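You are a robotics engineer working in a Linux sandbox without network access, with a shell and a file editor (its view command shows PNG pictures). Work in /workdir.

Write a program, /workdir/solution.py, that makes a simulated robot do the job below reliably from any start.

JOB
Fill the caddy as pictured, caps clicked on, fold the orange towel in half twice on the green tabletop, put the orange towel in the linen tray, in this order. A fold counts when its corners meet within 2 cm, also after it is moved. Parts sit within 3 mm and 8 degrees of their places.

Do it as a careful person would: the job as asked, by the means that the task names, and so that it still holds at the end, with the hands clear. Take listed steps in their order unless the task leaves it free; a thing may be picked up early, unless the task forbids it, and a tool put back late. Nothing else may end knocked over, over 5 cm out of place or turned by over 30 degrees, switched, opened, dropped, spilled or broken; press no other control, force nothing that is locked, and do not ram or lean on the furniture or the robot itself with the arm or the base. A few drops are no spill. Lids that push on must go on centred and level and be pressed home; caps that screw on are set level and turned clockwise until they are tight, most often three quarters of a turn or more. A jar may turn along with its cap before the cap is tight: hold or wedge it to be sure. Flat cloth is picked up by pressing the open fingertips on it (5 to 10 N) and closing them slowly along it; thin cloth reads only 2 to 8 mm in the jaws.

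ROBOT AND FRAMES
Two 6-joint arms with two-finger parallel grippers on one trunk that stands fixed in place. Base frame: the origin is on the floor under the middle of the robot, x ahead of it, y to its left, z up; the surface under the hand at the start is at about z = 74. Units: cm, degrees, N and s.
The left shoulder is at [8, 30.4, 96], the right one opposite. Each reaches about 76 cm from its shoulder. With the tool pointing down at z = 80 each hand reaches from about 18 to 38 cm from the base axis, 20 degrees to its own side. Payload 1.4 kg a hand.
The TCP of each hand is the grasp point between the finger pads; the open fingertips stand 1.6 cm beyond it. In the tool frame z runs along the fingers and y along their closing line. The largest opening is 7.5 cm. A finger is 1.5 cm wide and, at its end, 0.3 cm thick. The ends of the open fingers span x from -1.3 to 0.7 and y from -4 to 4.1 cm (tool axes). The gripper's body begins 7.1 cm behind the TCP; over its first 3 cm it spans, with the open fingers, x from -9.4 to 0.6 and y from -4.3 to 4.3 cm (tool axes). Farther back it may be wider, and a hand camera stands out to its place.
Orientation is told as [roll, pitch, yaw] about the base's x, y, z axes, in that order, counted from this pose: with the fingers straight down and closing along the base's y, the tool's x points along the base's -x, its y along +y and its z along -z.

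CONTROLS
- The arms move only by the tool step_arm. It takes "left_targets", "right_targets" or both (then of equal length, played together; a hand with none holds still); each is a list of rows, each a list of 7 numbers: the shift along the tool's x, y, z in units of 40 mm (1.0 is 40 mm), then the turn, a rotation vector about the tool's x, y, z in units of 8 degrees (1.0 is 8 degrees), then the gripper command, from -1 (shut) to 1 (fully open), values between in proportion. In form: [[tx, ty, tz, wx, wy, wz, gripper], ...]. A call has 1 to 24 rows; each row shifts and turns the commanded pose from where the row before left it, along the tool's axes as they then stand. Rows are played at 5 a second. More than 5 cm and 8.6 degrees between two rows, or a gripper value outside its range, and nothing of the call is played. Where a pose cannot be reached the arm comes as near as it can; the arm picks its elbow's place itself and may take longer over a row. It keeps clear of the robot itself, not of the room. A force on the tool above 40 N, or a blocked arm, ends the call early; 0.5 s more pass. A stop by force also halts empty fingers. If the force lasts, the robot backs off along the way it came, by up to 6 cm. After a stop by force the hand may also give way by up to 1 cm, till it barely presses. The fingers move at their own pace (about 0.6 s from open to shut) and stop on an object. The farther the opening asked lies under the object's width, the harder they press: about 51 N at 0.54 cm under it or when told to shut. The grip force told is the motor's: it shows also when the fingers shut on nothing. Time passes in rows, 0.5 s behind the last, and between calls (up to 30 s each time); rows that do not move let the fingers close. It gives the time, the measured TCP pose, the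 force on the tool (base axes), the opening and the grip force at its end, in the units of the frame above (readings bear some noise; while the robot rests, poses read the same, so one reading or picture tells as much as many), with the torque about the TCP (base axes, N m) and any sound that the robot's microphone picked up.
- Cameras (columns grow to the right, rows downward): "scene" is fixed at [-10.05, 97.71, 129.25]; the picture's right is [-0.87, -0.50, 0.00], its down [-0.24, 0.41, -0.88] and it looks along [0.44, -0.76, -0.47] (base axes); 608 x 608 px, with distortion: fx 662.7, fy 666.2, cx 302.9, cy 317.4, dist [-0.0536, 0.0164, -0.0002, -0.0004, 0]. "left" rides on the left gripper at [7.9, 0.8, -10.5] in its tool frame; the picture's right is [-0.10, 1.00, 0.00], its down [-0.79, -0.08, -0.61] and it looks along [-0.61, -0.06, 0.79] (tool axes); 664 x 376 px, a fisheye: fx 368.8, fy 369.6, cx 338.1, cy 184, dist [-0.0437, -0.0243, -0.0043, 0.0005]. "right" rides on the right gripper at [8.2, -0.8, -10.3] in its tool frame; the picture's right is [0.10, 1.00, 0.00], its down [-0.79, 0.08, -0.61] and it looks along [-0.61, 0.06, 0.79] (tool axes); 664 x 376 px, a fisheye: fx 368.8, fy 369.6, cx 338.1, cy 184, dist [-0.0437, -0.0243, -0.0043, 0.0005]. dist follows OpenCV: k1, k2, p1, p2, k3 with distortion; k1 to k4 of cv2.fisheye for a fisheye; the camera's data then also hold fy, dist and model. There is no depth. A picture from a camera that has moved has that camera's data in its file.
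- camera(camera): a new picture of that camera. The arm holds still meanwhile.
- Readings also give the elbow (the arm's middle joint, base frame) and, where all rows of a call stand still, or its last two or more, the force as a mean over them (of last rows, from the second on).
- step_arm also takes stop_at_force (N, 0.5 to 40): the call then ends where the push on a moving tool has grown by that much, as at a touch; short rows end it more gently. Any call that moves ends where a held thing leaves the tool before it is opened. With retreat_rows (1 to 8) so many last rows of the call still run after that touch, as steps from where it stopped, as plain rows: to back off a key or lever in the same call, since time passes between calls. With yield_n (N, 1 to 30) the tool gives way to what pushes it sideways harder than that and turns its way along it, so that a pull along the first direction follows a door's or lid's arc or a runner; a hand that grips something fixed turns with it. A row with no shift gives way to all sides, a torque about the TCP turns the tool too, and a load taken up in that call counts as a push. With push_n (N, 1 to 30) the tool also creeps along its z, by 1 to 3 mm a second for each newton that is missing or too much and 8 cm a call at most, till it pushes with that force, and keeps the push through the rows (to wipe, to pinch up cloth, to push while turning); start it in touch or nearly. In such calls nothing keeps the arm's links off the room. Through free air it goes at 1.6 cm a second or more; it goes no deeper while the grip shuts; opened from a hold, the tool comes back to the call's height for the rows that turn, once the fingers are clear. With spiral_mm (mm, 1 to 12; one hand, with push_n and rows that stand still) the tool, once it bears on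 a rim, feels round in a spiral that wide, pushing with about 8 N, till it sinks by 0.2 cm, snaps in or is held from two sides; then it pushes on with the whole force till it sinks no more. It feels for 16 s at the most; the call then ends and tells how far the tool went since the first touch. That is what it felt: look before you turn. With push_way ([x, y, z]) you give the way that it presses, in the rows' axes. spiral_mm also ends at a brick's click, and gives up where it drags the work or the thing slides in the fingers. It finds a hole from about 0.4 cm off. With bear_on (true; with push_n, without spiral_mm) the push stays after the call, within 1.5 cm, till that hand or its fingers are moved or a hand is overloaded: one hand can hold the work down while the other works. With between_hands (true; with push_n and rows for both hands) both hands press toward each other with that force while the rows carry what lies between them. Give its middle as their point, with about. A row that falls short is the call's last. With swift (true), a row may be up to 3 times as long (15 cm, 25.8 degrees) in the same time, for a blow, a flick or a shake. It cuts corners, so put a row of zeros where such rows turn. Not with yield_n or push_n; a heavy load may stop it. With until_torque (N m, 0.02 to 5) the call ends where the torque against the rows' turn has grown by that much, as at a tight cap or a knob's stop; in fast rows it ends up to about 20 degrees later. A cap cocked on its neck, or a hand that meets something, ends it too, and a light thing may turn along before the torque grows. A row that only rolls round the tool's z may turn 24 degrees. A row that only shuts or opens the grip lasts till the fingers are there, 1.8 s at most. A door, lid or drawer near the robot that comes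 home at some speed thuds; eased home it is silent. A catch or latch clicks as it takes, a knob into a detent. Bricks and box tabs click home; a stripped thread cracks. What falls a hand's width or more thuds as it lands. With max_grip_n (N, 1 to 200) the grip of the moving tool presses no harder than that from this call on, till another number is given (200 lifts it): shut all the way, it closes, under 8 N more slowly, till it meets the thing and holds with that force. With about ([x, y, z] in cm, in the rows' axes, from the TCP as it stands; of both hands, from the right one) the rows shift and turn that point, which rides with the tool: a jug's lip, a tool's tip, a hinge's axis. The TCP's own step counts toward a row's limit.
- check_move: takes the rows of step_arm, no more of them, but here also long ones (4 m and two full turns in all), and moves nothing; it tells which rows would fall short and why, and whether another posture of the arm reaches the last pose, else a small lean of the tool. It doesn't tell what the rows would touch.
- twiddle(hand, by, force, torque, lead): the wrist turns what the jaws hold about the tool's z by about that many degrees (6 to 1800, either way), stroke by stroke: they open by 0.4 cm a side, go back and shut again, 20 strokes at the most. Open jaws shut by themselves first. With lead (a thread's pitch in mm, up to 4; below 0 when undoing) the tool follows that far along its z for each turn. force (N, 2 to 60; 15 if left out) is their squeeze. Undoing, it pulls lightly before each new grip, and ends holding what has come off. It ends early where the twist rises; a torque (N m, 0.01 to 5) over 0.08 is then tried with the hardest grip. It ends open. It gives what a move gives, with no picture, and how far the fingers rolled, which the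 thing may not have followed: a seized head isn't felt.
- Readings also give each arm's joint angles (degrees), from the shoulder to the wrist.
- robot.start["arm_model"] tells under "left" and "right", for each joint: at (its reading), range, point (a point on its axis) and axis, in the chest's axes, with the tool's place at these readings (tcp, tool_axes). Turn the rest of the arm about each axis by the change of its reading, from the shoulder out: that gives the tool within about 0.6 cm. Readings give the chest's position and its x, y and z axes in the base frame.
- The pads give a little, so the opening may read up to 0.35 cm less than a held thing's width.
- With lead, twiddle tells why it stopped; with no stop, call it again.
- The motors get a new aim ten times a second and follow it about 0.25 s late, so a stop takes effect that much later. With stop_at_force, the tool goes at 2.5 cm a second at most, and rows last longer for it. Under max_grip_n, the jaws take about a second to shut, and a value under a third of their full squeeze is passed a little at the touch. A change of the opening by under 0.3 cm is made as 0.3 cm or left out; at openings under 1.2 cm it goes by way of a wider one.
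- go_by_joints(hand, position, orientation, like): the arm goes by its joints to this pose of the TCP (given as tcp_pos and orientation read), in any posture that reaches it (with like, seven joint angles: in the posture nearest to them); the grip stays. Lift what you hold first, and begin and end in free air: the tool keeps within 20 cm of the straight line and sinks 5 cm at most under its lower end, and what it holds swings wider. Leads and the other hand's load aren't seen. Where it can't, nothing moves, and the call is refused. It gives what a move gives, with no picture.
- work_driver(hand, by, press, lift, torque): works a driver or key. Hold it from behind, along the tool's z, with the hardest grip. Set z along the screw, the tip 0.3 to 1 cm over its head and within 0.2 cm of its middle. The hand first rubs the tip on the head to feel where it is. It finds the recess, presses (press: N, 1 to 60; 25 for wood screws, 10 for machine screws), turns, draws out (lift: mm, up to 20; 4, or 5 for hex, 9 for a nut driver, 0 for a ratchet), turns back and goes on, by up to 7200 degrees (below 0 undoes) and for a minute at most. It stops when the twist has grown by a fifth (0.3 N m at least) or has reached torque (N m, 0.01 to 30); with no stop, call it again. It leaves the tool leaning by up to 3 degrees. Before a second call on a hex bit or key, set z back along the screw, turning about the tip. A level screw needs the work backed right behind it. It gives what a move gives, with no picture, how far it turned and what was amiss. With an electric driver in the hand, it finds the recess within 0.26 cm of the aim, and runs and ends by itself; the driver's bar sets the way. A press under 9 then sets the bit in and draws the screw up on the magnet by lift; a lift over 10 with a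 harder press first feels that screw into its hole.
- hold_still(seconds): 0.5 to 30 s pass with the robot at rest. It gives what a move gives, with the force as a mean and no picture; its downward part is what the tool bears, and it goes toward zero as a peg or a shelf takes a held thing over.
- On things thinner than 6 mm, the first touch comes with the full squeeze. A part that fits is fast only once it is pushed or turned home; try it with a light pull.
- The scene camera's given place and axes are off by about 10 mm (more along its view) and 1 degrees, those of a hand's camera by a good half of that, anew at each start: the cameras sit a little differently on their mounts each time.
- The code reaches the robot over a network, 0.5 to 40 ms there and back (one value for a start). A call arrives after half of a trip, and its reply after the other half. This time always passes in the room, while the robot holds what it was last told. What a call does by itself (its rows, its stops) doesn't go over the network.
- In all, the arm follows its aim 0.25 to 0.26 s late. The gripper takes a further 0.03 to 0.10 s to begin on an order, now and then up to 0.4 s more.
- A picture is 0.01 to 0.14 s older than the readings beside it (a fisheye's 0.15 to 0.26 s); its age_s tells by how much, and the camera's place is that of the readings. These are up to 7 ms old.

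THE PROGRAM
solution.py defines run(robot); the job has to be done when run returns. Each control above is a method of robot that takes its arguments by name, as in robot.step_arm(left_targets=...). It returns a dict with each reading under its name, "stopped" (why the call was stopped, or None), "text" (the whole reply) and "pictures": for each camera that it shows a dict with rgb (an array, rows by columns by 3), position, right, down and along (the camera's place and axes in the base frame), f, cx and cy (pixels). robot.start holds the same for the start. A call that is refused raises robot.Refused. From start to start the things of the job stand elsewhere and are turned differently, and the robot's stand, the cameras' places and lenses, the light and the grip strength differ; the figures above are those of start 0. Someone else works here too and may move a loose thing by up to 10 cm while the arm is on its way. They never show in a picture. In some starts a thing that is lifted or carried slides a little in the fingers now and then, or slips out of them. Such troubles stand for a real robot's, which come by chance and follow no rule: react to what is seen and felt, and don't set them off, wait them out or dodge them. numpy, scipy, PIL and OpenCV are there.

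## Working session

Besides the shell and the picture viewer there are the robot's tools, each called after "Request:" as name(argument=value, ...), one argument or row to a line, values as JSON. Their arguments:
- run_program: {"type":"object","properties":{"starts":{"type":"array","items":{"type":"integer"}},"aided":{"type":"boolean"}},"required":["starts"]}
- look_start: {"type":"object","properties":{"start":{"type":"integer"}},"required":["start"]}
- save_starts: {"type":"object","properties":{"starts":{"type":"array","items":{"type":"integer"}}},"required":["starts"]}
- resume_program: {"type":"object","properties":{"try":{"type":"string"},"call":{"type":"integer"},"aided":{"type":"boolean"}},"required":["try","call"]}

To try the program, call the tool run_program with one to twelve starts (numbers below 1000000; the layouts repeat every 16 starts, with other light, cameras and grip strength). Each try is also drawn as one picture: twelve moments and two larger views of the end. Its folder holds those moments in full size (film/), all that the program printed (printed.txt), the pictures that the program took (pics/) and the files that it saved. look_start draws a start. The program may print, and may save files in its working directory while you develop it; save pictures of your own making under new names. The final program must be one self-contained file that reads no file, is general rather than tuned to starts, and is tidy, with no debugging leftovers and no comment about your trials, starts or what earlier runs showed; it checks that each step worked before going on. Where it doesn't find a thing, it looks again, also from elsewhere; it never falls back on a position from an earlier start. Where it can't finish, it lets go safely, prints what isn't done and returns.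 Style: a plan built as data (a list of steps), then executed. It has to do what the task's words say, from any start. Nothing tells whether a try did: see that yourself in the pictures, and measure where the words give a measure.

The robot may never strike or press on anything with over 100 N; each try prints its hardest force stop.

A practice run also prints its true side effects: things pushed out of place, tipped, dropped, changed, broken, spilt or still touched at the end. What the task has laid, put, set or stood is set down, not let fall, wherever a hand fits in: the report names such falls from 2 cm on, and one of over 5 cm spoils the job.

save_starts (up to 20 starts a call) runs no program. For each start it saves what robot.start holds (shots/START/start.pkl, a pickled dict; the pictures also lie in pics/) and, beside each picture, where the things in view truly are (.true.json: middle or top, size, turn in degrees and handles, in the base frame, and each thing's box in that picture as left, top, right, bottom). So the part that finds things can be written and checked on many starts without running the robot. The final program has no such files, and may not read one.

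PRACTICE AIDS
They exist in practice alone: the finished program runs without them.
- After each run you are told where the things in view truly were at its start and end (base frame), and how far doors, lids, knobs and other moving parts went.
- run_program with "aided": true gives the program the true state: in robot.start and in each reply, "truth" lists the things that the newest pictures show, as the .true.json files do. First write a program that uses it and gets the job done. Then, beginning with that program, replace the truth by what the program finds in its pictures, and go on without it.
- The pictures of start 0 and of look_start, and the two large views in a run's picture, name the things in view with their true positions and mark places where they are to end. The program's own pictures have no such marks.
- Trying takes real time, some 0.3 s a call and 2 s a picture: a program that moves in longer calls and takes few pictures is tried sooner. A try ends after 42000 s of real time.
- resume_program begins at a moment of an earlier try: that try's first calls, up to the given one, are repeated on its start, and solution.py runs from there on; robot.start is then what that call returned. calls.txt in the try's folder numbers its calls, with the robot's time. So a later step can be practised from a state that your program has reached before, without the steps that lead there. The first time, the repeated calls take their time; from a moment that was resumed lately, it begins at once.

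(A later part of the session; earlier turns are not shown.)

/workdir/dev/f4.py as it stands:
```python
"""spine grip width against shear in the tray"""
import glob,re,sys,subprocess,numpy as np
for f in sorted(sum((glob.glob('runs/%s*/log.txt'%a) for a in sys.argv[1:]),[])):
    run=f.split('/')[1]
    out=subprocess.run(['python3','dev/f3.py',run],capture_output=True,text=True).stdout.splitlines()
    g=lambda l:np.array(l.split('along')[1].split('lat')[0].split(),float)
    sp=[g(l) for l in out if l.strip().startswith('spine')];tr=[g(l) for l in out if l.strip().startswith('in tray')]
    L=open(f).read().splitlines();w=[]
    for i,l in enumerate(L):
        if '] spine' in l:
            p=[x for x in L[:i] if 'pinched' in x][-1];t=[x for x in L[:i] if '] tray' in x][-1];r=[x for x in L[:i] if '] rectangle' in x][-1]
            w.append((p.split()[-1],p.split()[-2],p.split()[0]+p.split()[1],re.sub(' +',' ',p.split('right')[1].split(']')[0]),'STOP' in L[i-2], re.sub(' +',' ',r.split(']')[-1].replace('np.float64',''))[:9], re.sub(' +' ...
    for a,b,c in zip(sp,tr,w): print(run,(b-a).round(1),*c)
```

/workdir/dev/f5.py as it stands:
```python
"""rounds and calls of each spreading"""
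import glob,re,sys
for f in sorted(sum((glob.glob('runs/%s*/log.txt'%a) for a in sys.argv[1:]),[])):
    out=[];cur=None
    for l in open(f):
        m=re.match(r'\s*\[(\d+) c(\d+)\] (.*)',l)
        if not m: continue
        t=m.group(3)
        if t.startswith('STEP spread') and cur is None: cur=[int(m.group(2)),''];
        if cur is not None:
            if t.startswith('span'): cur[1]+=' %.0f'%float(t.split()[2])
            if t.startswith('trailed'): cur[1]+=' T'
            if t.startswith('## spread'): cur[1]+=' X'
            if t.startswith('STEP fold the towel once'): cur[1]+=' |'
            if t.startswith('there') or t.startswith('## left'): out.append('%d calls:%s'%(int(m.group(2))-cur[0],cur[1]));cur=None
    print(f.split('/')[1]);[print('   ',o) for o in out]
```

Request:
run_program(
  starts=[84,89,91,93,94,95],
  aided=true,
)

```text
start 84: the program ran to its end; ended at 1003 s after 580 calls; force stops 0; side effects: none; picture: runs/093_start84/film.png
truly, at the start (base frame, cm): shampoo bottle middle [27.8, 17.7, 79.1], turned 49.0 degrees; shower gel bottle middle [33.2, 44.6, 79.1], turned -77.0 degrees; conditioner bottle middle [30.1, 26.5, 79.1], turned -146.0 degrees; tooth mug middle [29.7, 38.2, 77.5], turned -1.0 degrees; guest soap middle [31.7, 8.3, 75.1], turned 63.0 degrees; small nail brush middle [45.9, 48.0, 75.2], turned 119.0 degrees; shower coin middle [50.6, 10.3, 75.8], turned -77.0 degrees; blue bottle cap middle [47.5, 15.9, 75.0], turned -74.0 degrees; green bottle cap middle [40.4, 38.8, 75.0], turned 72.0 degrees; pink bottle cap middle [36.2, 20.1, 75.0], turned 7.0 degrees; orange towel middle [44.5, -6.0, 76.1], its own corners [[42.2, -0.8, 74.2], [54.1, -11.9, 74.3], [48.3, -18.4, 74.7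], [35.1, 3.6, 74.3]], 25% lying open; green tabletop top [57.0, -6.0, 74.0], turned 90.0 degrees; kit basket top [50.6, -46.2, 74.4], turned -71.0 degrees; token holder middle [50.8, 10.3, 74.7], turned -77.0 degrees; shower caddy middle [55.0, 31.5, 75.7], turned -90.0 degrees
truly, at the end (base frame, cm): shampoo bottle middle [58.1, 38.7, 79.9], turned 76.0 degrees; shower gel bottle middle [58.2, 32.5, 79.9], turned -99.0 degrees; conditioner bottle middle [58.2, 26.4, 79.9], turned -146.0 degrees; tooth mug middle [51.9, 39.3, 78.3], turned -11.0 degrees; guest soap middle [51.7, 33.3, 75.9], turned 90.0 degrees; small nail brush middle [51.8, 26.5, 76.1], turned 90.0 degrees; shower coin middle [58.4, 21.8, 76.1], turned -90.0 degrees; blue bottle cap middle [58.1, 38.7, 84.9], turned -56.0 degrees; green bottle cap middle [58.2, 32.5, 84.9], turned 59.0 degrees; pink bottle cap middle [58.2, 26.4, 84.9], turned 16.0 degrees; orange towel middle [49.5, -46.8, 75.5], its own corners [[35.6, -44.5, 75.6], [35.7, -44.4, 76.1], [36.9, -43.7, 76.7], [35.8, -44.1, 75.1]], 27% lying open; green tabletop top [57.0, -6.0, 74.0], turned 90.0 degrees; kit basket top [50.0, -46.9, 74.4], turned -72.0 degrees; linen tray middle [50.0, -46.9, 76.2], turned -72.0 degrees; shower caddy middle [54.9, 31.5, 75.7], turned -90.0 degrees
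left: []

start 89: the program ran to its end; ended at 1682 s after 953 calls; force stops 0; side effects: none; picture: runs/093_start89/film.png
truly, at the start (base frame, cm): shampoo bottle middle [40.2, 43.4, 79.1], turned 6.0 degrees; shower gel bottle middle [48.3, 29.9, 79.1], turned -89.0 degrees; conditioner bottle middle [35.6, 6.2, 79.1], turned -2.0 degrees; tooth mug middle [32.8, 23.6, 77.5], turned -169.0 degrees; guest soap middle [33.2, 34.1, 75.1], turned 139.0 degrees; small nail brush middle [60.2, 13.9, 75.2], turned -20.0 degrees; shower coin middle [41.5, 9.9, 75.8], turned -120.0 degrees; blue bottle cap middle [33.8, 46.8, 75.0], turned -160.0 degrees; green bottle cap middle [60.0, 48.8, 75.0], turned 14.0 degrees; pink bottle cap middle [41.3, 49.5, 75.0], turned -52.0 degrees; orange towel middle [52.8, -15.2, 76.1], its own corners [[53.4, -9.5, 74.2], [59.2, -24.7, 74.3], [51.0, -27.8, 75.4], [49.1, -2.6, 74.3]], 25% lying open; green tabletop top [62.0, -6.0, 74.0], turned 90.0 degrees; kit basket top [53.7, -43.5, 74.4], turned -77.0 degrees; token holder middle [41.6, 9.8, 74.7], turned -120.0 degrees; shower caddy middle [60.0, 31.5, 75.7], turned -90.0 degrees
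truly, at the end (base frame, cm): shampoo bottle middle [63.1, 38.7, 79.9], turned -24.0 degrees; shower gel bottle middle [63.1, 32.6, 79.9], turned -89.0 degrees; conditioner bottle middle [63.2, 26.3, 79.9], turned 18.0 degrees; tooth mug middle [56.8, 39.2, 78.3], turned -159.0 degrees; guest soap middle [56.7, 33.2, 75.9], turned 90.0 degrees; small nail brush middle [56.8, 26.5, 76.1], turned -89.0 degrees; shower coin middle [63.1, 21.8, 76.1], turned -89.0 degrees; blue bottle cap middle [63.1, 38.7, 84.9], turned 179.0 degrees; green bottle cap middle [63.1, 32.6, 84.9], turned 3.0 degrees; pink bottle cap middle [63.2, 26.3, 84.9], turned -71.0 degrees; orange towel middle [52.5, -43.2, 75.6], its own corners [[39.3, -38.4, 75.4], [39.0, -38.5, 76.1], [40.6, -38.2, 76.6], [40.2, -37.9, 74.9]], 26% lying open; green tabletop top [62.0, -6.0, 74.0], turned 90.0 degrees; kit basket top [53.2, -43.9, 74.4], turned -79.0 degrees; linen tray middle [53.2, -43.9, 76.2], turned -79.0 degrees; shower caddy middle [59.9, 31.5, 75.7], turned -89.0 degrees; token holder middle [41.1, 10.3, 74.7], turned -121.0 degrees
blue bottle: the left hand cannot reach [64.9 37.7 87.6]
brush: the left hand cannot reach [58.7 25.2 83.6]
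brush: the left hand cannot reach [58.7 25.1 88.1]
brush: the left hand cannot reach [58.7 26.4 81.9]
brush: the left hand cannot reach [58.6 25.1 83.3]
brush: the left hand cannot reach [58.7 25.2 85.9]
left: []

start 91: the program ran to its end; ended at 1136 s after 677 calls; force stops 0; side effects: none; picture: runs/093_start91/film.png
truly, at the start (base frame, cm): shampoo bottle middle [29.7, 26.1, 79.1], turned -4.0 degrees; shower gel bottle middle [32.7, 52.2, 79.1], turned -79.0 degrees; conditioner bottle middle [52.4, 46.7, 79.1], turned 102.0 degrees; tooth mug middle [40.4, 32.0, 77.5], turned 98.0 degrees; guest soap middle [35.5, 42.6, 75.1], turned 121.0 degrees; small nail brush middle [43.9, 22.9, 75.2], turned -88.0 degrees; shower coin middle [52.4, 10.1, 75.8], turned -71.0 degrees; blue bottle cap middle [59.1, 8.7, 75.0], turned -83.0 degrees; green bottle cap middle [45.1, 10.2, 75.0], turned -35.0 degrees; pink bottle cap middle [31.9, 33.2, 75.0], turned -118.0 degrees; orange towel middle [47.4, -17.3, 76.1], its own corners [[45.8, -11.8, 74.2], [56.9, -23.9, 74.3], [50.2, -29.9, 75.2], [38.7, -7.2, 74.3]], 26% lying open; green tabletop top [62.0, -6.0, 74.0], turned 90.0 degrees; kit basket top [51.8, -49.9, 74.4], turned -101.0 degrees; token holder middle [52.6, 10.1, 74.7], turned -71.0 degrees; shower caddy middle [60.0, 31.5, 75.7], turned -90.0 degrees
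truly, at the end (base frame, cm): shampoo bottle middle [63.0, 38.8, 79.9], turned 55.0 degrees; shower gel bottle middle [63.1, 32.6, 79.9], turned -97.0 degrees; conditioner bottle middle [63.2, 26.4, 79.9], turned 91.0 degrees; tooth mug middle [56.8, 39.3, 78.3], turned 109.0 degrees; guest soap middle [56.6, 33.2, 75.9], turned -88.0 degrees; small nail brush middle [56.8, 26.5, 76.1], turned -89.0 degrees; shower coin middle [63.2, 21.8, 76.1], turned -89.0 degrees; blue bottle cap middle [63.0, 38.8, 84.9], turned -64.0 degrees; green bottle cap middle [63.1, 32.6, 84.9], turned -15.0 degrees; pink bottle cap middle [63.2, 26.4, 84.9], turned -160.0 degrees; orange towel middle [51.5, -50.3, 75.6], its own corners [[41.1, -41.0, 75.6], [40.9, -41.2, 76.6], [42.2, -41.4, 76.8], [41.4, -41.2, 75.0]], 26% lying open; green tabletop top [62.0, -6.0, 74.0], turned 90.0 degrees; kit basket top [51.3, -49.9, 74.4], turned -103.0 degrees; linen tray middle [51.3, -49.9, 76.2], turned -103.0 degrees; shower caddy middle [59.8, 31.5, 75.7], turned -89.0 degrees
soap: it does not go in
left: []

start 93: the program ran to its end; ended at 1621 s after 914 calls; force stops 0; side effects: none; picture: runs/093_start93/film.png
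truly, at the start (base frame, cm): shampoo bottle middle [37.0, 59.0, 79.1], turned 76.0 degrees; shower gel bottle middle [47.1, 9.5, 79.1], turned -134.0 degrees; conditioner bottle middle [37.0, 51.1, 79.1], turned -163.0 degrees; tooth mug middle [36.3, 10.5, 77.5], turned -70.0 degrees; guest soap middle [37.3, 33.3, 75.1], turned -106.0 degrees; small nail brush middle [45.2, 51.9, 75.2], turned -83.0 degrees; shower coin middle [38.3, 24.5, 75.8], turned -57.0 degrees; blue bottle cap middle [26.8, 36.3, 75.0], turned -127.0 degrees; green bottle cap middle [30.0, 29.5, 75.0], turned 172.0 degrees; pink bottle cap middle [33.9, 45.2, 75.0], turned -31.0 degrees; orange towel middle [49.5, -11.0, 76.0], its own corners [[45.7, -6.5, 74.2], [60.5, -13.3, 74.3], [57.0, -21.8, 74.6], [37.1, -4.7, 74.3]], 26% lying open; green tabletop top [57.0, -1.0, 74.0], turned 90.0 degrees; kit basket top [43.4, -33.1, 74.4], turned -92.0 degrees; token holder middle [38.5, 24.6, 74.7], turned -57.0 degrees; shower caddy middle [55.0, 36.5, 75.7], turned -90.0 degrees; linen tray middle [43.4, -33.1, 76.2], turned -92.0 degrees
truly, at the end (base frame, cm): shampoo bottle middle [58.1, 43.8, 79.9], turned 58.0 degrees; shower gel bottle middle [58.2, 37.5, 79.9], turned -105.0 degrees; conditioner bottle middle [58.3, 31.4, 79.9], turned 177.0 degrees; tooth mug middle [51.8, 44.3, 78.3], turned -40.0 degrees; guest soap middle [51.8, 38.2, 75.9], turned -89.0 degrees; small nail brush middle [51.8, 31.5, 76.1], turned -89.0 degrees; shower coin middle [58.4, 26.9, 76.1], turned -90.0 degrees; blue bottle cap middle [58.1, 43.8, 84.9], turned -176.0 degrees; green bottle cap middle [58.2, 37.5, 84.9], turned -149.0 degrees; pink bottle cap middle [58.3, 31.4, 84.9], turned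 -52.0 degrees; orange towel middle [41.8, -33.3, 75.6], its own corners [[30.7, -25.9, 74.7], [30.9, -26.0, 77.1], [29.5, -26.0, 76.2], [29.7, -26.3, 75.5]], 26% lying open; green tabletop top [57.0, -1.0, 74.0], turned 90.0 degrees; kit basket top [42.7, -33.2, 74.4], turned -93.0 degrees; linen tray middle [42.7, -33.2, 76.2], turned -93.0 degrees; token holder middle [40.4, 24.1, 74.7], turned -59.0 degrees; shower caddy middle [54.9, 36.5, 75.7], turned -90.0 degrees
brush: it does not show where it was
brush: it does not show where it was
brush: the fingers missed it
brush: the fingers missed it
brush: it does not show where it was
see that its corners meet: the towel's edges do not meet
spread the towel: the right hand gets no hold of the towel
spread the towel: the right hand gets no hold of the towel
left: []

start 94: the program ran to its end; ended at 893 s after 525 calls; force stops 0; side effects: none; picture: runs/093_start94/film.png
truly, at the start (base frame, cm): shampoo bottle middle [21.0, 9.4, 79.1], turned -25.0 degrees; shower gel bottle middle [34.8, 35.1, 79.1], turned -176.0 degrees; conditioner bottle middle [28.2, 45.8, 79.1], turned 91.0 degrees; tooth mug middle [43.0, 56.7, 77.5], turned -165.0 degrees; guest soap middle [26.1, 33.6, 75.1], turned -32.0 degrees; small nail brush middle [27.0, 23.9, 75.2], turned -105.0 degrees; shower coin middle [27.5, 15.0, 75.8], turned -54.0 degrees; blue bottle cap middle [23.1, 54.5, 75.0], turned 53.0 degrees; green bottle cap middle [27.1, 39.9, 75.0], turned 134.0 degrees; pink bottle cap middle [34.9, 26.1, 75.0], turned 161.0 degrees; orange towel middle [45.5, -6.3, 76.1], its own corners [[43.7, -0.8, 74.2], [54.9, -12.7, 74.3], [48.3, -18.8, 75.2], [37.2, 3.9, 74.3]], 26% lying open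; green tabletop top [47.0, -1.0, 74.0], turned 90.0 degrees; kit basket top [42.3, -44.5, 74.4], turned -66.0 degrees; token holder middle [27.7, 15.1, 74.7], turned -54.0 degrees; shower caddy middle [45.0, 36.5, 75.7], turned -90.0 degrees
truly, at the end (base frame, cm): shampoo bottle middle [48.2, 43.8, 79.9], turned 35.0 degrees; shower gel bottle middle [48.3, 37.5, 79.9], turned -177.0 degrees; conditioner bottle middle [48.3, 31.3, 79.9], turned 72.0 degrees; tooth mug middle [42.0, 44.3, 78.3], turned -173.0 degrees; guest soap middle [41.8, 38.2, 75.9], turned 90.0 degrees; small nail brush middle [41.9, 31.5, 76.1], turned -90.0 degrees; shower coin middle [48.4, 26.8, 76.1], turned -91.0 degrees; blue bottle cap middle [48.2, 43.8, 84.9], turned 43.0 degrees; green bottle cap middle [48.3, 37.5, 84.9], turned 133.0 degrees; pink bottle cap middle [48.3, 31.3, 84.9], turned 161.0 degrees; orange towel middle [41.3, -44.6, 75.6], its own corners [[27.5, -43.9, 75.5], [27.3, -43.5, 76.6], [28.3, -42.9, 76.8], [27.6, -43.6, 74.9]], 26% lying open; green tabletop top [47.0, -1.0, 74.0], turned 90.0 degrees; kit basket top [41.7, -44.6, 74.4], turned -67.0 degrees; linen tray middle [41.7, -44.6, 76.2], turned -67.0 degrees; shower caddy middle [45.0, 36.5, 75.7], turned -90.0 degrees; token holder middle [27.5, 15.3, 74.7], turned -54.0 degrees
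blue bottle: it does not show where it was
blue bottle: it does not show where it was
soap: the arm did not follow
soap: the arm did not follow
soap: the arm did not follow
left: []

start 95: the program ran to its end; ended at 980 s after 595 calls; force stops 0; side effects: none; picture: runs/093_start95/film.png
truly, at the start (base frame, cm): shampoo bottle middle [39.3, 37.6, 79.1], turned -32.0 degrees; shower gel bottle middle [27.0, 47.1, 79.1], turned 113.0 degrees; conditioner bottle middle [40.3, 49.6, 79.1], turned -78.0 degrees; tooth mug middle [30.5, 37.0, 77.5], turned -167.0 degrees; guest soap middle [26.8, 3.6, 75.1], turned -59.0 degrees; small nail brush middle [25.6, 23.9, 75.2], turned -86.0 degrees; shower coin middle [37.3, 20.4, 75.8], turned -89.0 degrees; blue bottle cap middle [28.8, 12.5, 75.0], turned 46.0 degrees; green bottle cap middle [51.6, 3.2, 75.0], turned 12.0 degrees; pink bottle cap middle [36.2, 13.8, 75.0], turned 152.0 degrees; orange towel middle [44.2, -14.5, 76.1], its own corners [[42.1, -9.2, 74.2], [54.1, -20.2, 74.3], [48.1, -26.5, 75.5], [35.1, -5.1, 74.3]], 25% lying open; green tabletop top [52.0, -6.0, 74.0], turned 90.0 degrees; kit basket top [50.1, -52.0, 74.4], turned -100.0 degrees; token holder middle [37.5, 20.4, 74.7], turned -89.0 degrees; shower caddy middle [50.0, 31.5, 75.7], turned -90.0 degrees; leaflet middle [69.1, 22.9, 87.3], turned -87.0 degrees
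truly, at the end (base frame, cm): shampoo bottle middle [53.3, 38.7, 79.9], turned -33.0 degrees; shower gel bottle middle [53.3, 32.6, 79.9], turned 103.0 degrees; conditioner bottle middle [53.3, 26.4, 79.9], turned -98.0 degrees; tooth mug middle [46.9, 39.3, 78.3], turned -175.0 degrees; guest soap middle [46.7, 33.2, 75.9], turned -90.0 degrees; small nail brush middle [46.8, 26.5, 76.1], turned 91.0 degrees; shower coin middle [52.8, 22.6, 76.1], turned -84.0 degrees; blue bottle cap middle [53.3, 38.7, 84.9], turned 95.0 degrees; green bottle cap middle [53.3, 32.6, 84.9], turned 29.0 degrees; pink bottle cap middle [53.3, 26.4, 84.9], turned 167.0 degrees; orange towel middle [49.1, -51.3, 75.6], its own corners [[39.1, -41.4, 75.3], [39.3, -41.2, 75.8], [40.4, -41.5, 76.7], [39.9, -41.4, 74.8]], 27% lying open; green tabletop top [52.0, -6.0, 74.0], turned 90.0 degrees; shower caddy middle [49.9, 31.5, 75.7], turned -90.0 degrees; linen tray middle [49.3, -51.9, 76.2], turned -101.0 degrees; token holder middle [37.1, 20.6, 74.7], turned -89.0 degrees
soap: it has been moved
soap: stopped in row 5 (left hand): the held thing left the tool; the commanded pose is now the measured one
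left: []
```

```bash
cd /workdir; cat src/60_parts.py
```

```text
# ---------------------------------------------------------------- filling the caddy

SURVEY = [(36, 28, 96, 0, 0), (22, 46, 98, 0, 0), (23, 14, 98, 0, 0), (30, 40, 98, 0, 80), (30, 22, 98, 0, -70),
          (40, 50, 96, -10, 0), (42, 8, 96, -10, 0), (28, 22, 98, 0, 95), (24, 54, 98, 5, 35), (26, 4, 96, 0, -30)]
PARK = {"left": (30, 44, 99, -10, 0), "right": (28, -42, 99, -10, 0)}
LIFT, LOW_LIFT = 3.0, 1.2
PECKS = [0, -0.1, 0.1, 0, -0.22, 0.22, 0]

# The toe's way in: how far it is drawn past its place, how far it dips under the rim, and the share of the lean.
TOE_FIRST = [(-0.38, 0.1, 1), (-0.33, 0.4, 1), (-0.1, 0.45, 1), (0.13, 0.48, 1), (0.33, 0.5, 1),
             (0.33, 0.55, 0.75), (0.28, 0.62, 0.5), (0.22, 0.7, 0.25), (0.15, 0.82, 0)]

# A seat: what goes in, onto what and where, how it is taken, how far below the rim it ends, the point of its
# bottom that goes in first, the lean (degrees about x and y) that makes that point the lowest, the way it is
# then drawn against the wall, and whether it clicks.
Seat = namedtuple("Seat", "thing base at grip depth toe lean draw clicks", defaults=((0, 0, 0),) * 3 + (False,))


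def station(x, y, z, pitch, yaw):
    return pose((x, y, z), tool_axes(0, pitch, yaw))


def park(rig, arm):
    """Take a hand out of the way, and aim it afresh, since its aim drifts over many rows."""
    place = station(*PARK[arm.name])
    if arm.adrift or arm.opening < WIDEST or norm(difference(arm.pose(), place)[:3]) > 2:
        rig.travel(arm, place, 93.0, WIDEST)
        arm.adrift = True
        rig.settle(arm)


def clicked(sounds):
    return "snap" in sounds or "click" in sounds


class Filler:
    """Takes the loose parts with the left hand and seats them."""

    def __init__(self, rig, scene):
        self.rig, self.scene, self.arm = rig, scene, rig.left
        self.seat = self.thing = self.base = self.hold = self.home = self.holder_was = None

    def begin(self):
        park(self.rig, self.rig.right)
        self.survey()

    def finish(self):
        for arm in self.rig.arms:
            park(self.rig, arm)

    def look(self, wanted=None):
        view = self.scene.look(self.arm)
        for thing in self.scene.held_by(self.arm):
            if not self.is_holding():
                raise Trouble(f"the {thing.name} has left the fingers")
            self.scene.measure_held(view, thing)
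        return self.scene.update(view, wanted)

    def is_holding(self):
        return max(0.07, self.hold.width - 0.6) < self.arm.width < self.hold.width + 0.14

    def survey(self, wanted=None, least=3):
        """Look over the table from one place after another, and closely at each hint, until the things are found."""
        scene, arm = self.scene, self.arm
        places = [station(*place) for place in SURVEY if arm.reaches(station(*place))]
        for count in range(24):
            missing = [thing for thing in wanted or scene.things.values() if not thing.found and thing is not scene.tray]
            if count >= least and not missing:
                return
            if count == max(least, 1):
                scene.glance()
            hinted = [thing.holder or thing for thing in missing if (thing.holder or thing).hints]
            if count >= least and hinted and count % 3 < 2:
                spot = hinted[0].hints.pop(0)
                hinted[0].hints = [other for other in hinted[0].hints if norm((other - spot)[:2]) > 3]
                try:
                    place = vantage(scene, arm, vec(*spot[:2], TABLE_Z + hinted[0].height / 2), CRUISE + 2, -15)
                except Trouble:
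                    continue
            elif places:
                place = places.pop(0)
            else:
                continue
            self.rig.travel(arm, place, 93.0, WIDEST)
            self.look()

    def fill(self, seat):
        """Seat a part, starting over when it was moved, has slipped or does not go in."""
        self.seat, self.thing, self.base = seat, self.scene.things[seat.thing], self.scene.things[seat.base]
        if self.base is not self.scene.caddy and not self.base.seated:
            raise Trouble(f"the {self.base.name} is not in its place")
        tried, staged = [], False
        for _ in range(8):
            self.survey([self.thing, self.base], 0)
            if not (self.thing.found and self.base.found):
                raise Trouble(f"the {self.thing.name} is not to be found")
            try:
                rim = seat.depth * UP
                ways_in = [pose(rim + 3 * UP), self.leant(rim + UP, 1), self.leant(rim - 0.5 * UP, 1)]
                hold = choose_hold(self.scene, self.arm, self.thing, seat.grip, self.base,
                                   self.base.pose() @ pose(seat.at), ways_in, tried)
                if hold is None or (hold.cost > 3.0 and not staged):
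                    staged = True
                    self.stage(tried)
                    continue
                self.take(hold, tried)
                self.bring()
                self.insert()
                fast = seat.clicks and self.press()
                self.release(self.base, pose(seat.at))
                self.check(fast)
                return
            except Trouble as trouble:
                print(f"{self.thing.name}: {trouble}")
                self.recover()
        raise Trouble(f"the {self.thing.name} would not go into its place")

    def stage(self, tried):
        """Move a thing that no one grip can take to its seat to where it is easier to get at."""
        spots = free_spots(self.scene, self.thing)[::3]
        self.carry([on_table(*spot[:2], yaw) for spot, yaw in zip(spots, (0, 30, -30, 60, -60, 0))], tried)

    def carry(self, places, tried, lift=LIFT):
        """Set the thing down at one of some places, if possible one with a clear way to it, and return that place."""
        holds = [choose_hold(self.scene, self.arm, self.thing, self.seat.grip, self.scene.caddy, place, [pose(4 * UP)], tried)
                 for place in places]
        ways = [(hold, place) for hold, place in zip(holds, places) if hold]
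        if not ways:
            raise Trouble("the hand has no room to take it")
        clear = ((hold, place) for hold, place in ways if self.low_way(self.thing.pose() @ hold.pick, place @ hold.place))
        hold, place = next(clear, ways[0])
        self.take(hold, tried, lift)
        self.home = None, None, place @ pose(R=self.upright())
        self.set_down()
        tried.clear()
        return place

    def low_way(self, start, end):
        """A clear way for the hand and the thing, low over the table: straight, or round the caddy's front. Or None."""
        room, height = self.scene.room(self.thing), end[2, 3] + LOW_LIFT
        start, end = (shifted(T, max(0.0, height - T[2, 3]) * UP) for T in (start, end))
        for ahead in range(52, 26, -3):
            bends = [start, *(shifted(T, (min(0.0, ahead - T[0, 3]), 0, 0)) for T in (start, end)), end]
            way = [blend(a, b, share) for a, b in zip(bends, bends[1:]) for share in np.linspace(0, 1, 1 + steps_between(a, b, 1.5))]
            gaps = room(np.array(way)[:, :3, 3])
            if (gaps.min() > np.clip(min(gaps[0], gaps[-1]) - 0.3, 2.7, 3.8) and self.arm.reaches(*way, margin=1.0)
                    and all(clearance(self.scene, T, 4.0, (self.thing,)) > 1.0 for T in way)):
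                return way
        return None

    def shift_holder(self, places):
        """Stand the coin's holder at one of some places, and see that it is there."""
        self.seat, self.thing, self.base = ASIDE, self.scene.things[ASIDE.thing], self.scene.caddy
        tried = []
        for _ in range(6):
            self.survey([self.thing], 0)
            if not self.thing.found:
                break
            try:
                goal = self.carry(places, tried, LOW_LIFT)[:3, 3]
                self.rig.travel(self.arm, vantage(self.scene, self.arm, goal, CRUISE - 2), CRUISE - 2, WIDEST)
                if self.spots(self.thing) and norm(self.thing.pose()[:3, 3] - goal) < 2:
                    return
            except Trouble as trouble:
                print(f"{self.thing.name}: {trouble}")
                self.recover()
        raise Trouble(f"the {self.thing.name} could not be moved")

    def make_room(self, needed):
        """Stand the coin's holder aside if it is near some points of the table."""
        holder = self.scene.things[ASIDE.thing]
        if self.scene.things["coin"].holder is not holder:
            holder.shape = holder.rough = EMPTY_HOLDER
        self.survey([holder], 0)
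        if holder.found and np.linalg.norm(needed - holder.pose()[:3, 3], axis=1).min() < 7:
            self.holder_was = holder.pose() if self.holder_was is None else self.holder_was
            self.shift_holder(out_of_the_way(self.scene, holder, needed))

    def put_back(self):
        if self.holder_was is not None:
            park(self.rig, self.rig.right)
            self.shift_holder([self.holder_was])

    def take(self, hold, tried, lift=LIFT):
        """Close in on the thing, looking at each stage, grip it and lift it."""
        rig, scene, arm, thing, grip = self.rig, self.scene, self.arm, self.thing, self.seat.grip
        self.hold = hold
        planned = thing.pose()
        tried.append((planned @ hold.pick)[:3, :3])
        _, pitch, yaw = tool_angles(tried[-1])
        rig.travel(arm, vantage(scene, arm, apply(planned, (0, 0, thing.height / 2)), CRUISE, pitch, yaw), CRUISE, WIDEST)
        for stage, rise in enumerate((thing.height - grip.height + 2.2, 0.0, 0.0)):
            if not self.spots(thing) and (not thing.found or (stage == 0 and len(tried) < 3)):
                raise Trouble("it does not show where it was")
            drift = difference(thing.pose(), planned)
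            if norm(drift[:3]) > 1.2 or norm(drift[3:]) > 0.2:
                tried.clear()
                raise Trouble("it has been moved")
            target = shifted(thing.pose() @ hold.pick, rise * UP)
            if stage == 0:
                rig.travel(arm, target, CRUISE, hold.opening)
            elif stage == 1:
                rig.move(arm, target, 1.0, rest=2)
            else:
                rig.trim(arm, target, within=0.12)
                rig.trim(arm, target, within=0.3)
        rig.set_jaws([arm], 0.0, rest=5, max_grip_n=grip.force)
        note("took", arm.width, vec(*hold.gaps, hold.cost), tool_angles(arm.pose()[:3, :3]), tool_angles((self.base.pose() @ hold.place)[:3, :3]), apply(inverse(arm.pose()), thing.pose()[:3, 3]) - inverse(hold.pick)[:3, 3])
        if not self.is_holding():
            if thing.holder is None:
                scene.forget(thing, thing.spot.copy(), 0.4, 4.0)
            raise Trouble("the fingers missed it")
        self.home = thing.holder, thing.offset, thing.pose()
        offset = inverse(arm.pose()) @ thing.pose()
        if thing.period:
            across = max((sign * axis for axis in offset[:3, :2].T for sign in (1, -1)), key=lambda axis: axis[1])
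            offset = nudged(offset, np.r_[0, 0, 0, cross(across, vec(0, 1, 0))])
        offset[1, 3] -= apply(offset, (0, 0, grip.height))[1]
        thing.put_on(arm, offset)
        rig.move(arm, shifted(arm.pose(), lift * UP), 1.0, rest=2)
        self.look()

    def spots(self, thing):
        """Look, and tell whether the thing showed."""
        if thing.holder is None or thing.holder.name == "coin holder":
            return (thing.holder or thing) in self.look(thing.holder or thing)
        view = self.scene.look(self.arm)
        unmasked = view.copy()
        self.scene.update(view)
        unmasked.pose = view.pose
        return self.scene.measure_seated(unmasked, thing)

    def carrying_level(self):
        return max(CRUISE, CRUISE - 2.5 + self.arm.pose()[2, 3] - self.thing.pose()[2, 3])

    def leant(self, shift, leaning):
        """The thing's pose in its seat's frame, for a shift of its toe and a share of its lean."""
        return pose(vec(*self.seat.toe) + shift, rot(np.radians(self.seat.lean) * leaning)) @ pose(-vec(*self.seat.toe))

    def upright(self):
        """How the thing will be turned in its seat."""
        R = (self.hold.place @ inverse(self.hold.pick))[:3, :3]
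        return R if self.thing.name == "coin" else turn_z(bearing(R[:, 0]))

    def hand_for(self, shift, leaning=0.0):
        seated = self.base.pose() @ pose(self.seat.at) @ self.leant(shift, leaning) @ pose(R=self.upright())
        return seated @ inverse(self.thing.offset)

    def foot(self):
        """Where the thing is, from its seat."""
        return apply(inverse(self.base.pose()), self.thing.pose()[:3, 3]) - self.seat.at

    def lower(self, shift, leaning=0.0, step=0.4, rest=0):
        self.rig.creep(self.arm, self.hand_for(shift, leaning), self.thing.offset[:3, 3], step, rest=rest)

    def bring(self):
        self.rig.travel(self.arm, self.hand_for((0, 0, self.seat.depth + 3.0)), self.carrying_level())
        self.look(self.scene.caddy)

    def insert(self):
        """Lower the thing into its seat. It goes in toe first, is drawn against the wall and stood up.

        Where it meets the rim, lift it, look again and try a little aside. A touch from below turns the wrist
        forward, so what is not drawn in is offered a little short.
        """
        arm, rim, way = self.arm, self.seat.depth * UP, vec(*self.seat.draw)
        probe, short = max(-0.1, self.seat.depth - 1.5) * UP, 0.0 if way.any() else -0.2
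        for peck in PECKS:
            aside = vec(short, peck, 0)
            start = aside - 0.38 * way + rim
            self.lower(start + UP, 1, 0.7, rest=2)
            self.look()
            self.lower(start + 0.35 * UP, 1)
            if way.any():
                poses = [self.hand_for(aside + slide * way + rim - dip * UP, lean) for slide, dip, lean in TOE_FIRST]
                self.rig.play({arm: arm.along(poses + [self.hand_for(aside + 0.08 * way + probe)])}, rest=2)
            else:
                self.rig.trim(arm, self.hand_for(start + 0.15 * UP), self.thing.offset[:3, 3], 0.16)
                self.lower(aside + probe, step=0.3, rest=2)
            self.look()
            x, y, z = self.foot()
            note("peck", aside, "seen", self.foot(), round(tilt_of(self.thing.pose()), 1), arm.force)
            sunk, tilt = self.seat.depth - z, tilt_of(self.thing.pose() @ pose(R=self.upright().T))
            if sunk > 0.9 or (sunk > 0.45 and math.hypot(x, y) < 0.5 and tilt < 4):
                if probe[2] > 0:
                    self.lower(vec(x, y, -0.1))
                return
            short = float(np.clip(short - 0.15 * np.sign(x) * (abs(x) > 0.45), -0.5, 0.2))
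            self.lower(aside + rim + 1.8 * UP, step=0.8)
        raise Trouble("it does not go in")

    def press(self):
        """Press straight down, harder and harder. Returns whether it clicked."""
        rig, arm = self.rig, self.arm
        rig.heard, rest = "", arm.here
        rig.set_jaws([arm], 0.0, max_grip_n=45)
        try:
            for push in (8, 14, 20, 25, 30, 34):
                rig.play({arm: [rest] * 2}, push=-push * UP, rest=2)
                note("press", push, self.foot(), arm.force, rig.heard)
                if clicked(rig.heard):
                    break
            rig.play({arm: [rest] * 3})
        except Stopped as stop:
            print(f"{self.thing.name}: {stop}")
        return clicked(rig.heard)

    def release(self, holder, offset):
        self.thing.put_on(holder, offset)
        self.rig.set_jaws([self.arm], min(WIDEST, self.arm.width + 0.7), rest=3)
        self.rig.rise(self.arm, max(CRUISE, self.arm.pose()[2, 3] + 5))

    def check(self, fast):
        """See that the thing sits in its place. One that lies on the rim stays known as it lies there."""
        thing = self.thing
        middle = apply(thing.pose(), (0, 0, thing.height / 2))
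        for pitch, yaw in ((-15, 0), (-10, -45), (-10, 45)):
            self.rig.travel(self.arm, vantage(self.scene, self.arm, middle, CRUISE, pitch, yaw), CRUISE, WIDEST)
            if self.spots(thing):
                x, y, z = self.foot()
                note("check", self.foot(), round(tilt_of(thing.pose()), 1), thing.offset[:3, 0], fast)
                astray = math.hypot(x, y) > 0.35 + 0.3 * self.seat.depth or z > 0.2 + 0.23 * self.seat.depth
                if not fast and (astray or tilt_of(thing.pose()) > 6):
                    raise Trouble("it sits askew")
                break
        else:  #D
            note("check failed")
        if self.seat.clicks and not fast:
            raise Trouble("it has not clicked")
        thing.put_on(self.base, pose(self.seat.at), seated=True)

    def set_down(self):
        """Put what the hand holds where it is at home."""
        rig, arm, thing = self.rig, self.arm, self.thing
        holder, offset, place = self.home
        try:
            goal = place @ inverse(thing.offset)
            way = self.low_way(arm.pose(), goal)
            if way and not arm.adrift:
                rig.play({arm: arm.along(way)}, rest=2)
            else:
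                rig.travel(arm, shifted(goal, 4 * UP), self.carrying_level())
            self.scene.measure_held(self.scene.look(arm), thing)
            rig.move(arm, shifted(place @ inverse(thing.offset), -0.15 * UP), 0.5, rest=1)
        except Trouble as trouble:
            print(f"{thing.name}: {trouble}")
        if holder is None:
            self.scene.forget(thing, (*thing.pose()[:2, 3], bearing(thing.pose()[:3, 0])), 0.4, 4.0)
        self.release(holder, offset)

    def recover(self):
        """Leave the hand empty and high. What it still holds is set down where it came from."""
        rig, arm, thing = self.rig, self.arm, self.thing
        if self.scene.held_by(arm) and self.is_holding():
            self.set_down()
            return
        if self.scene.held_by(arm):
            thing.hints = [vec(*thing.pose()[:2, 3], 0)]
            thing.lose()
        rig.set_jaws([arm], max(arm.width, self.hold.opening) if self.hold else WIDEST)
        rig.rise(arm, CRUISE)


BOTTLE_GRIP = Grip(6.6, PAD, {None: 3.8}, 20, 1.2, -10)
CAP_GRIP = Grip(1.3, PAD, {None: 2.7}, 25, 1.0, -10)
ASIDE = Seat("coin holder", None, None, Grip(0.85, PAD, {0: HOLDER_FOOT}, 20, 2.0, -5), 0.0)
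SEATS = [*(Seat(f"{name} bottle", "caddy", (*at, FLOOR), BOTTLE_GRIP, 2.57, (-1.89, 0, 0), (0, -9, 0), (-1, 0, 0))
           for name, at in RINGS.items()),
         *(Seat(f"{name} cap", f"{name} bottle", (0, 0, COLLAR), CAP_GRIP, 1.16, (-0.95, 0, 0), (0, -9, 0), (1, 0, 0), True)
           for name in RINGS),
         Seat("soap", "caddy", (*SOAP_DISH, FLOOR), Grip(2.3, PAD, {0: 5.0, 90: 3.5}, 15, 1.0, -28, -25), 0.87,
              (-1.7, 2.5, 0), (-8, -12.5, 0), (-1, 0.7, 0)),
         Seat("brush", "caddy", (*BRUSH_DISH, FLOOR), Grip(2.3, PAD, {0: 6.4, 90: 2.4}, 15, 1.0, -28, -25), 0.87,
              (-1.2, 3.2, 0), (-6.3, -17, 0), (-1, 0.7, 0)),
         Seat("mug", "caddy", (*MUG_RING, FLOOR), Grip(5.6, PAD, {None: 4.85}, 12, 1.2, -20), 1.57,
              (-2.15, 0, 0), (0, -7, 0), (-1, 0, 0)),
         Seat("coin", "caddy", (*SLOT, FLOOR + 1.3), Grip(0.0, PAD + (0.4, 0, 1.05), {0: 0.2}, 15, 1.0, -15), 1.22)]
```

```bash
cd /workdir; python3 dev/f4.py 093 | cut -c1-60; python3 dev/f5.py 093; grep -h "\] stack\|patted\|in tray\|regrip\|## see" runs/093*/log.txt | sed 's/  */ /g;s/np.float64//g' | awk '/stack/{print $1,$4,$(NF-1),$NF; next}{print $1,$3,$4,$5,$6,$7}' | cut -c1-70 | sed -E 's/([0-9]\.[0-9]{2})[0-9]+/\1/g' | paste -sd' ' | fold -w 200; sed 's/array//g;s/np.float64//g;s/  */ /g' runs/093_start95/log.txt | awk '/STEP seat the coin/{p=1} /STEP find the towel/{p=0} p' | cut -c1-220
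```

```text
093_start84 [-0.9 -1.  -1.1] 0.88 0 [148c529]  [38.2 -8.74 F
093_start89 [-0.3  0.1 -0.6] 0.88 0 [223c904]  [41.06 -7.32 
093_start91 [-0.9 -0.7 -0.4] 0.87 0 [177c628]  [40.37 -7.07 
093_start93 [-0.1  0.2 -0.2] 0.86 0 [219c863]  [36.58 3.83 F
093_start94 [-0.7 -0.4 -0.5] 0.9 0 [141c474]  [36.67 -6.11 F
093_start95 [-0.7 -0.4 -0.9] 0.9 0 [158c546]  [38.29 -4.17 F
093_start84
    169 calls: T 50 T 54 47 48 48 |
093_start89
    467 calls: T 44 T 46 T 49 T 55 47 T 61 46 T 52 45 T 51 49 T 59 47 48 |
093_start91
    198 calls: T 52 T 59 46 48 48 48 |
093_start93
    164 calls: T 53 46 46 48 48 |
    271 calls: T X T X T 50 T 57 47 47 47 48 |
093_start94
    100 calls: T 57 45 47 |
093_start95
    151 calls: T 53 45 48 47 47 |
[140 s13 patted MAX 1.3 44.7 [143 left -120.] [(1.12)] [144 left [(1.12), (1.10)] [148 s14 in tray MAX 1.6 [151 right -90.] [(1.51)] [152 right [(1.51), (1.67)] [215 s37 patted MAX 1.3 47.4 [218 left 
-120.] [(0.52)] [219 left [(0.52), (0.89)] [223 s38 in tray MAX 1.7 [226 right -90.] [(1.95)] [227 right [(1.95), (1.59)] [168 s15 patted MAX 1.7 47.5 [171 left -90.] [(1.70)] [172 left [(1.70), (1.67
)] [176 regrip MAX 1.7 47.5 13.3 [177 s16 in tray MAX 1.3 [180 right -90.] [(1.42)] [181 right [(1.42), (1.58)] [150 s12 patted MAX 1.2 45.2 [153 ## see that its corners [211 s30 patted MAX 1.3 43.1 [
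214 left -90.] [(1.02)] [215 left [(1.02), (1.14)] [219 s31 in tray MAX 1.5 [222 right -90.] [(1.50)] [223 right [(1.50), (1.58)] [133 s8 patted MAX 1.3 42.5 [136 left -90.] [(1.18)] [137 left [(1.18)
, (1.18)] [141 s9 in tray MAX 1.3 [144 right -90.] [(1.18)] [145 right [(1.18), (1.34)] [150 s12 patted MAX 1.4 43.9 [153 left -90.] [(0.70)] [154 left [(0.70), (0.71)] [158 s13 in tray MAX 1.3 [161 r
ight -90.] [(1.42)] [162 right [(1.42), (1.34)]
 [80 c235] STEP seat the coin
 [83 c241] took 0.19 [6.32 1.46 0.64] [ 0.35 -15. 0.84] [ 9. -40. 0.24] [-0.16 -0.08 -0.12]
 [87 c253] peck [-0.2 0. 0. ] seen [ 0.25 -0.25 0.79] 27.6 [-1.3 0. 5.4]
 [89 c260] peck [-0.2 -0.1 0. ] seen [ 0.22 -0.24 0.96] 27.3 [-1.6 -0.7 6.7]
 [91 c266] peck [-0.2 0.1 0. ] seen [0.44 0.23 1.27] 28.9 [-2.2 -0.6 6.2]
 [93 c272] peck [-0.2 0. 0. ] seen [ 0.32 -0.22 0.81] 27.3 [-2.8 1.2 4.8]
 [95 c279] peck [-0.2 -0.22 0. ] seen [ 0. -0.26 0.82] 26.8 [-2.6 0.5 6.6]
 [97 c285] peck [-0.2 0.22 0. ] seen [-0.18 0.59 0.09] 26.7 [-0.2 0.7 2. ]
 [100 c293] check failed
```

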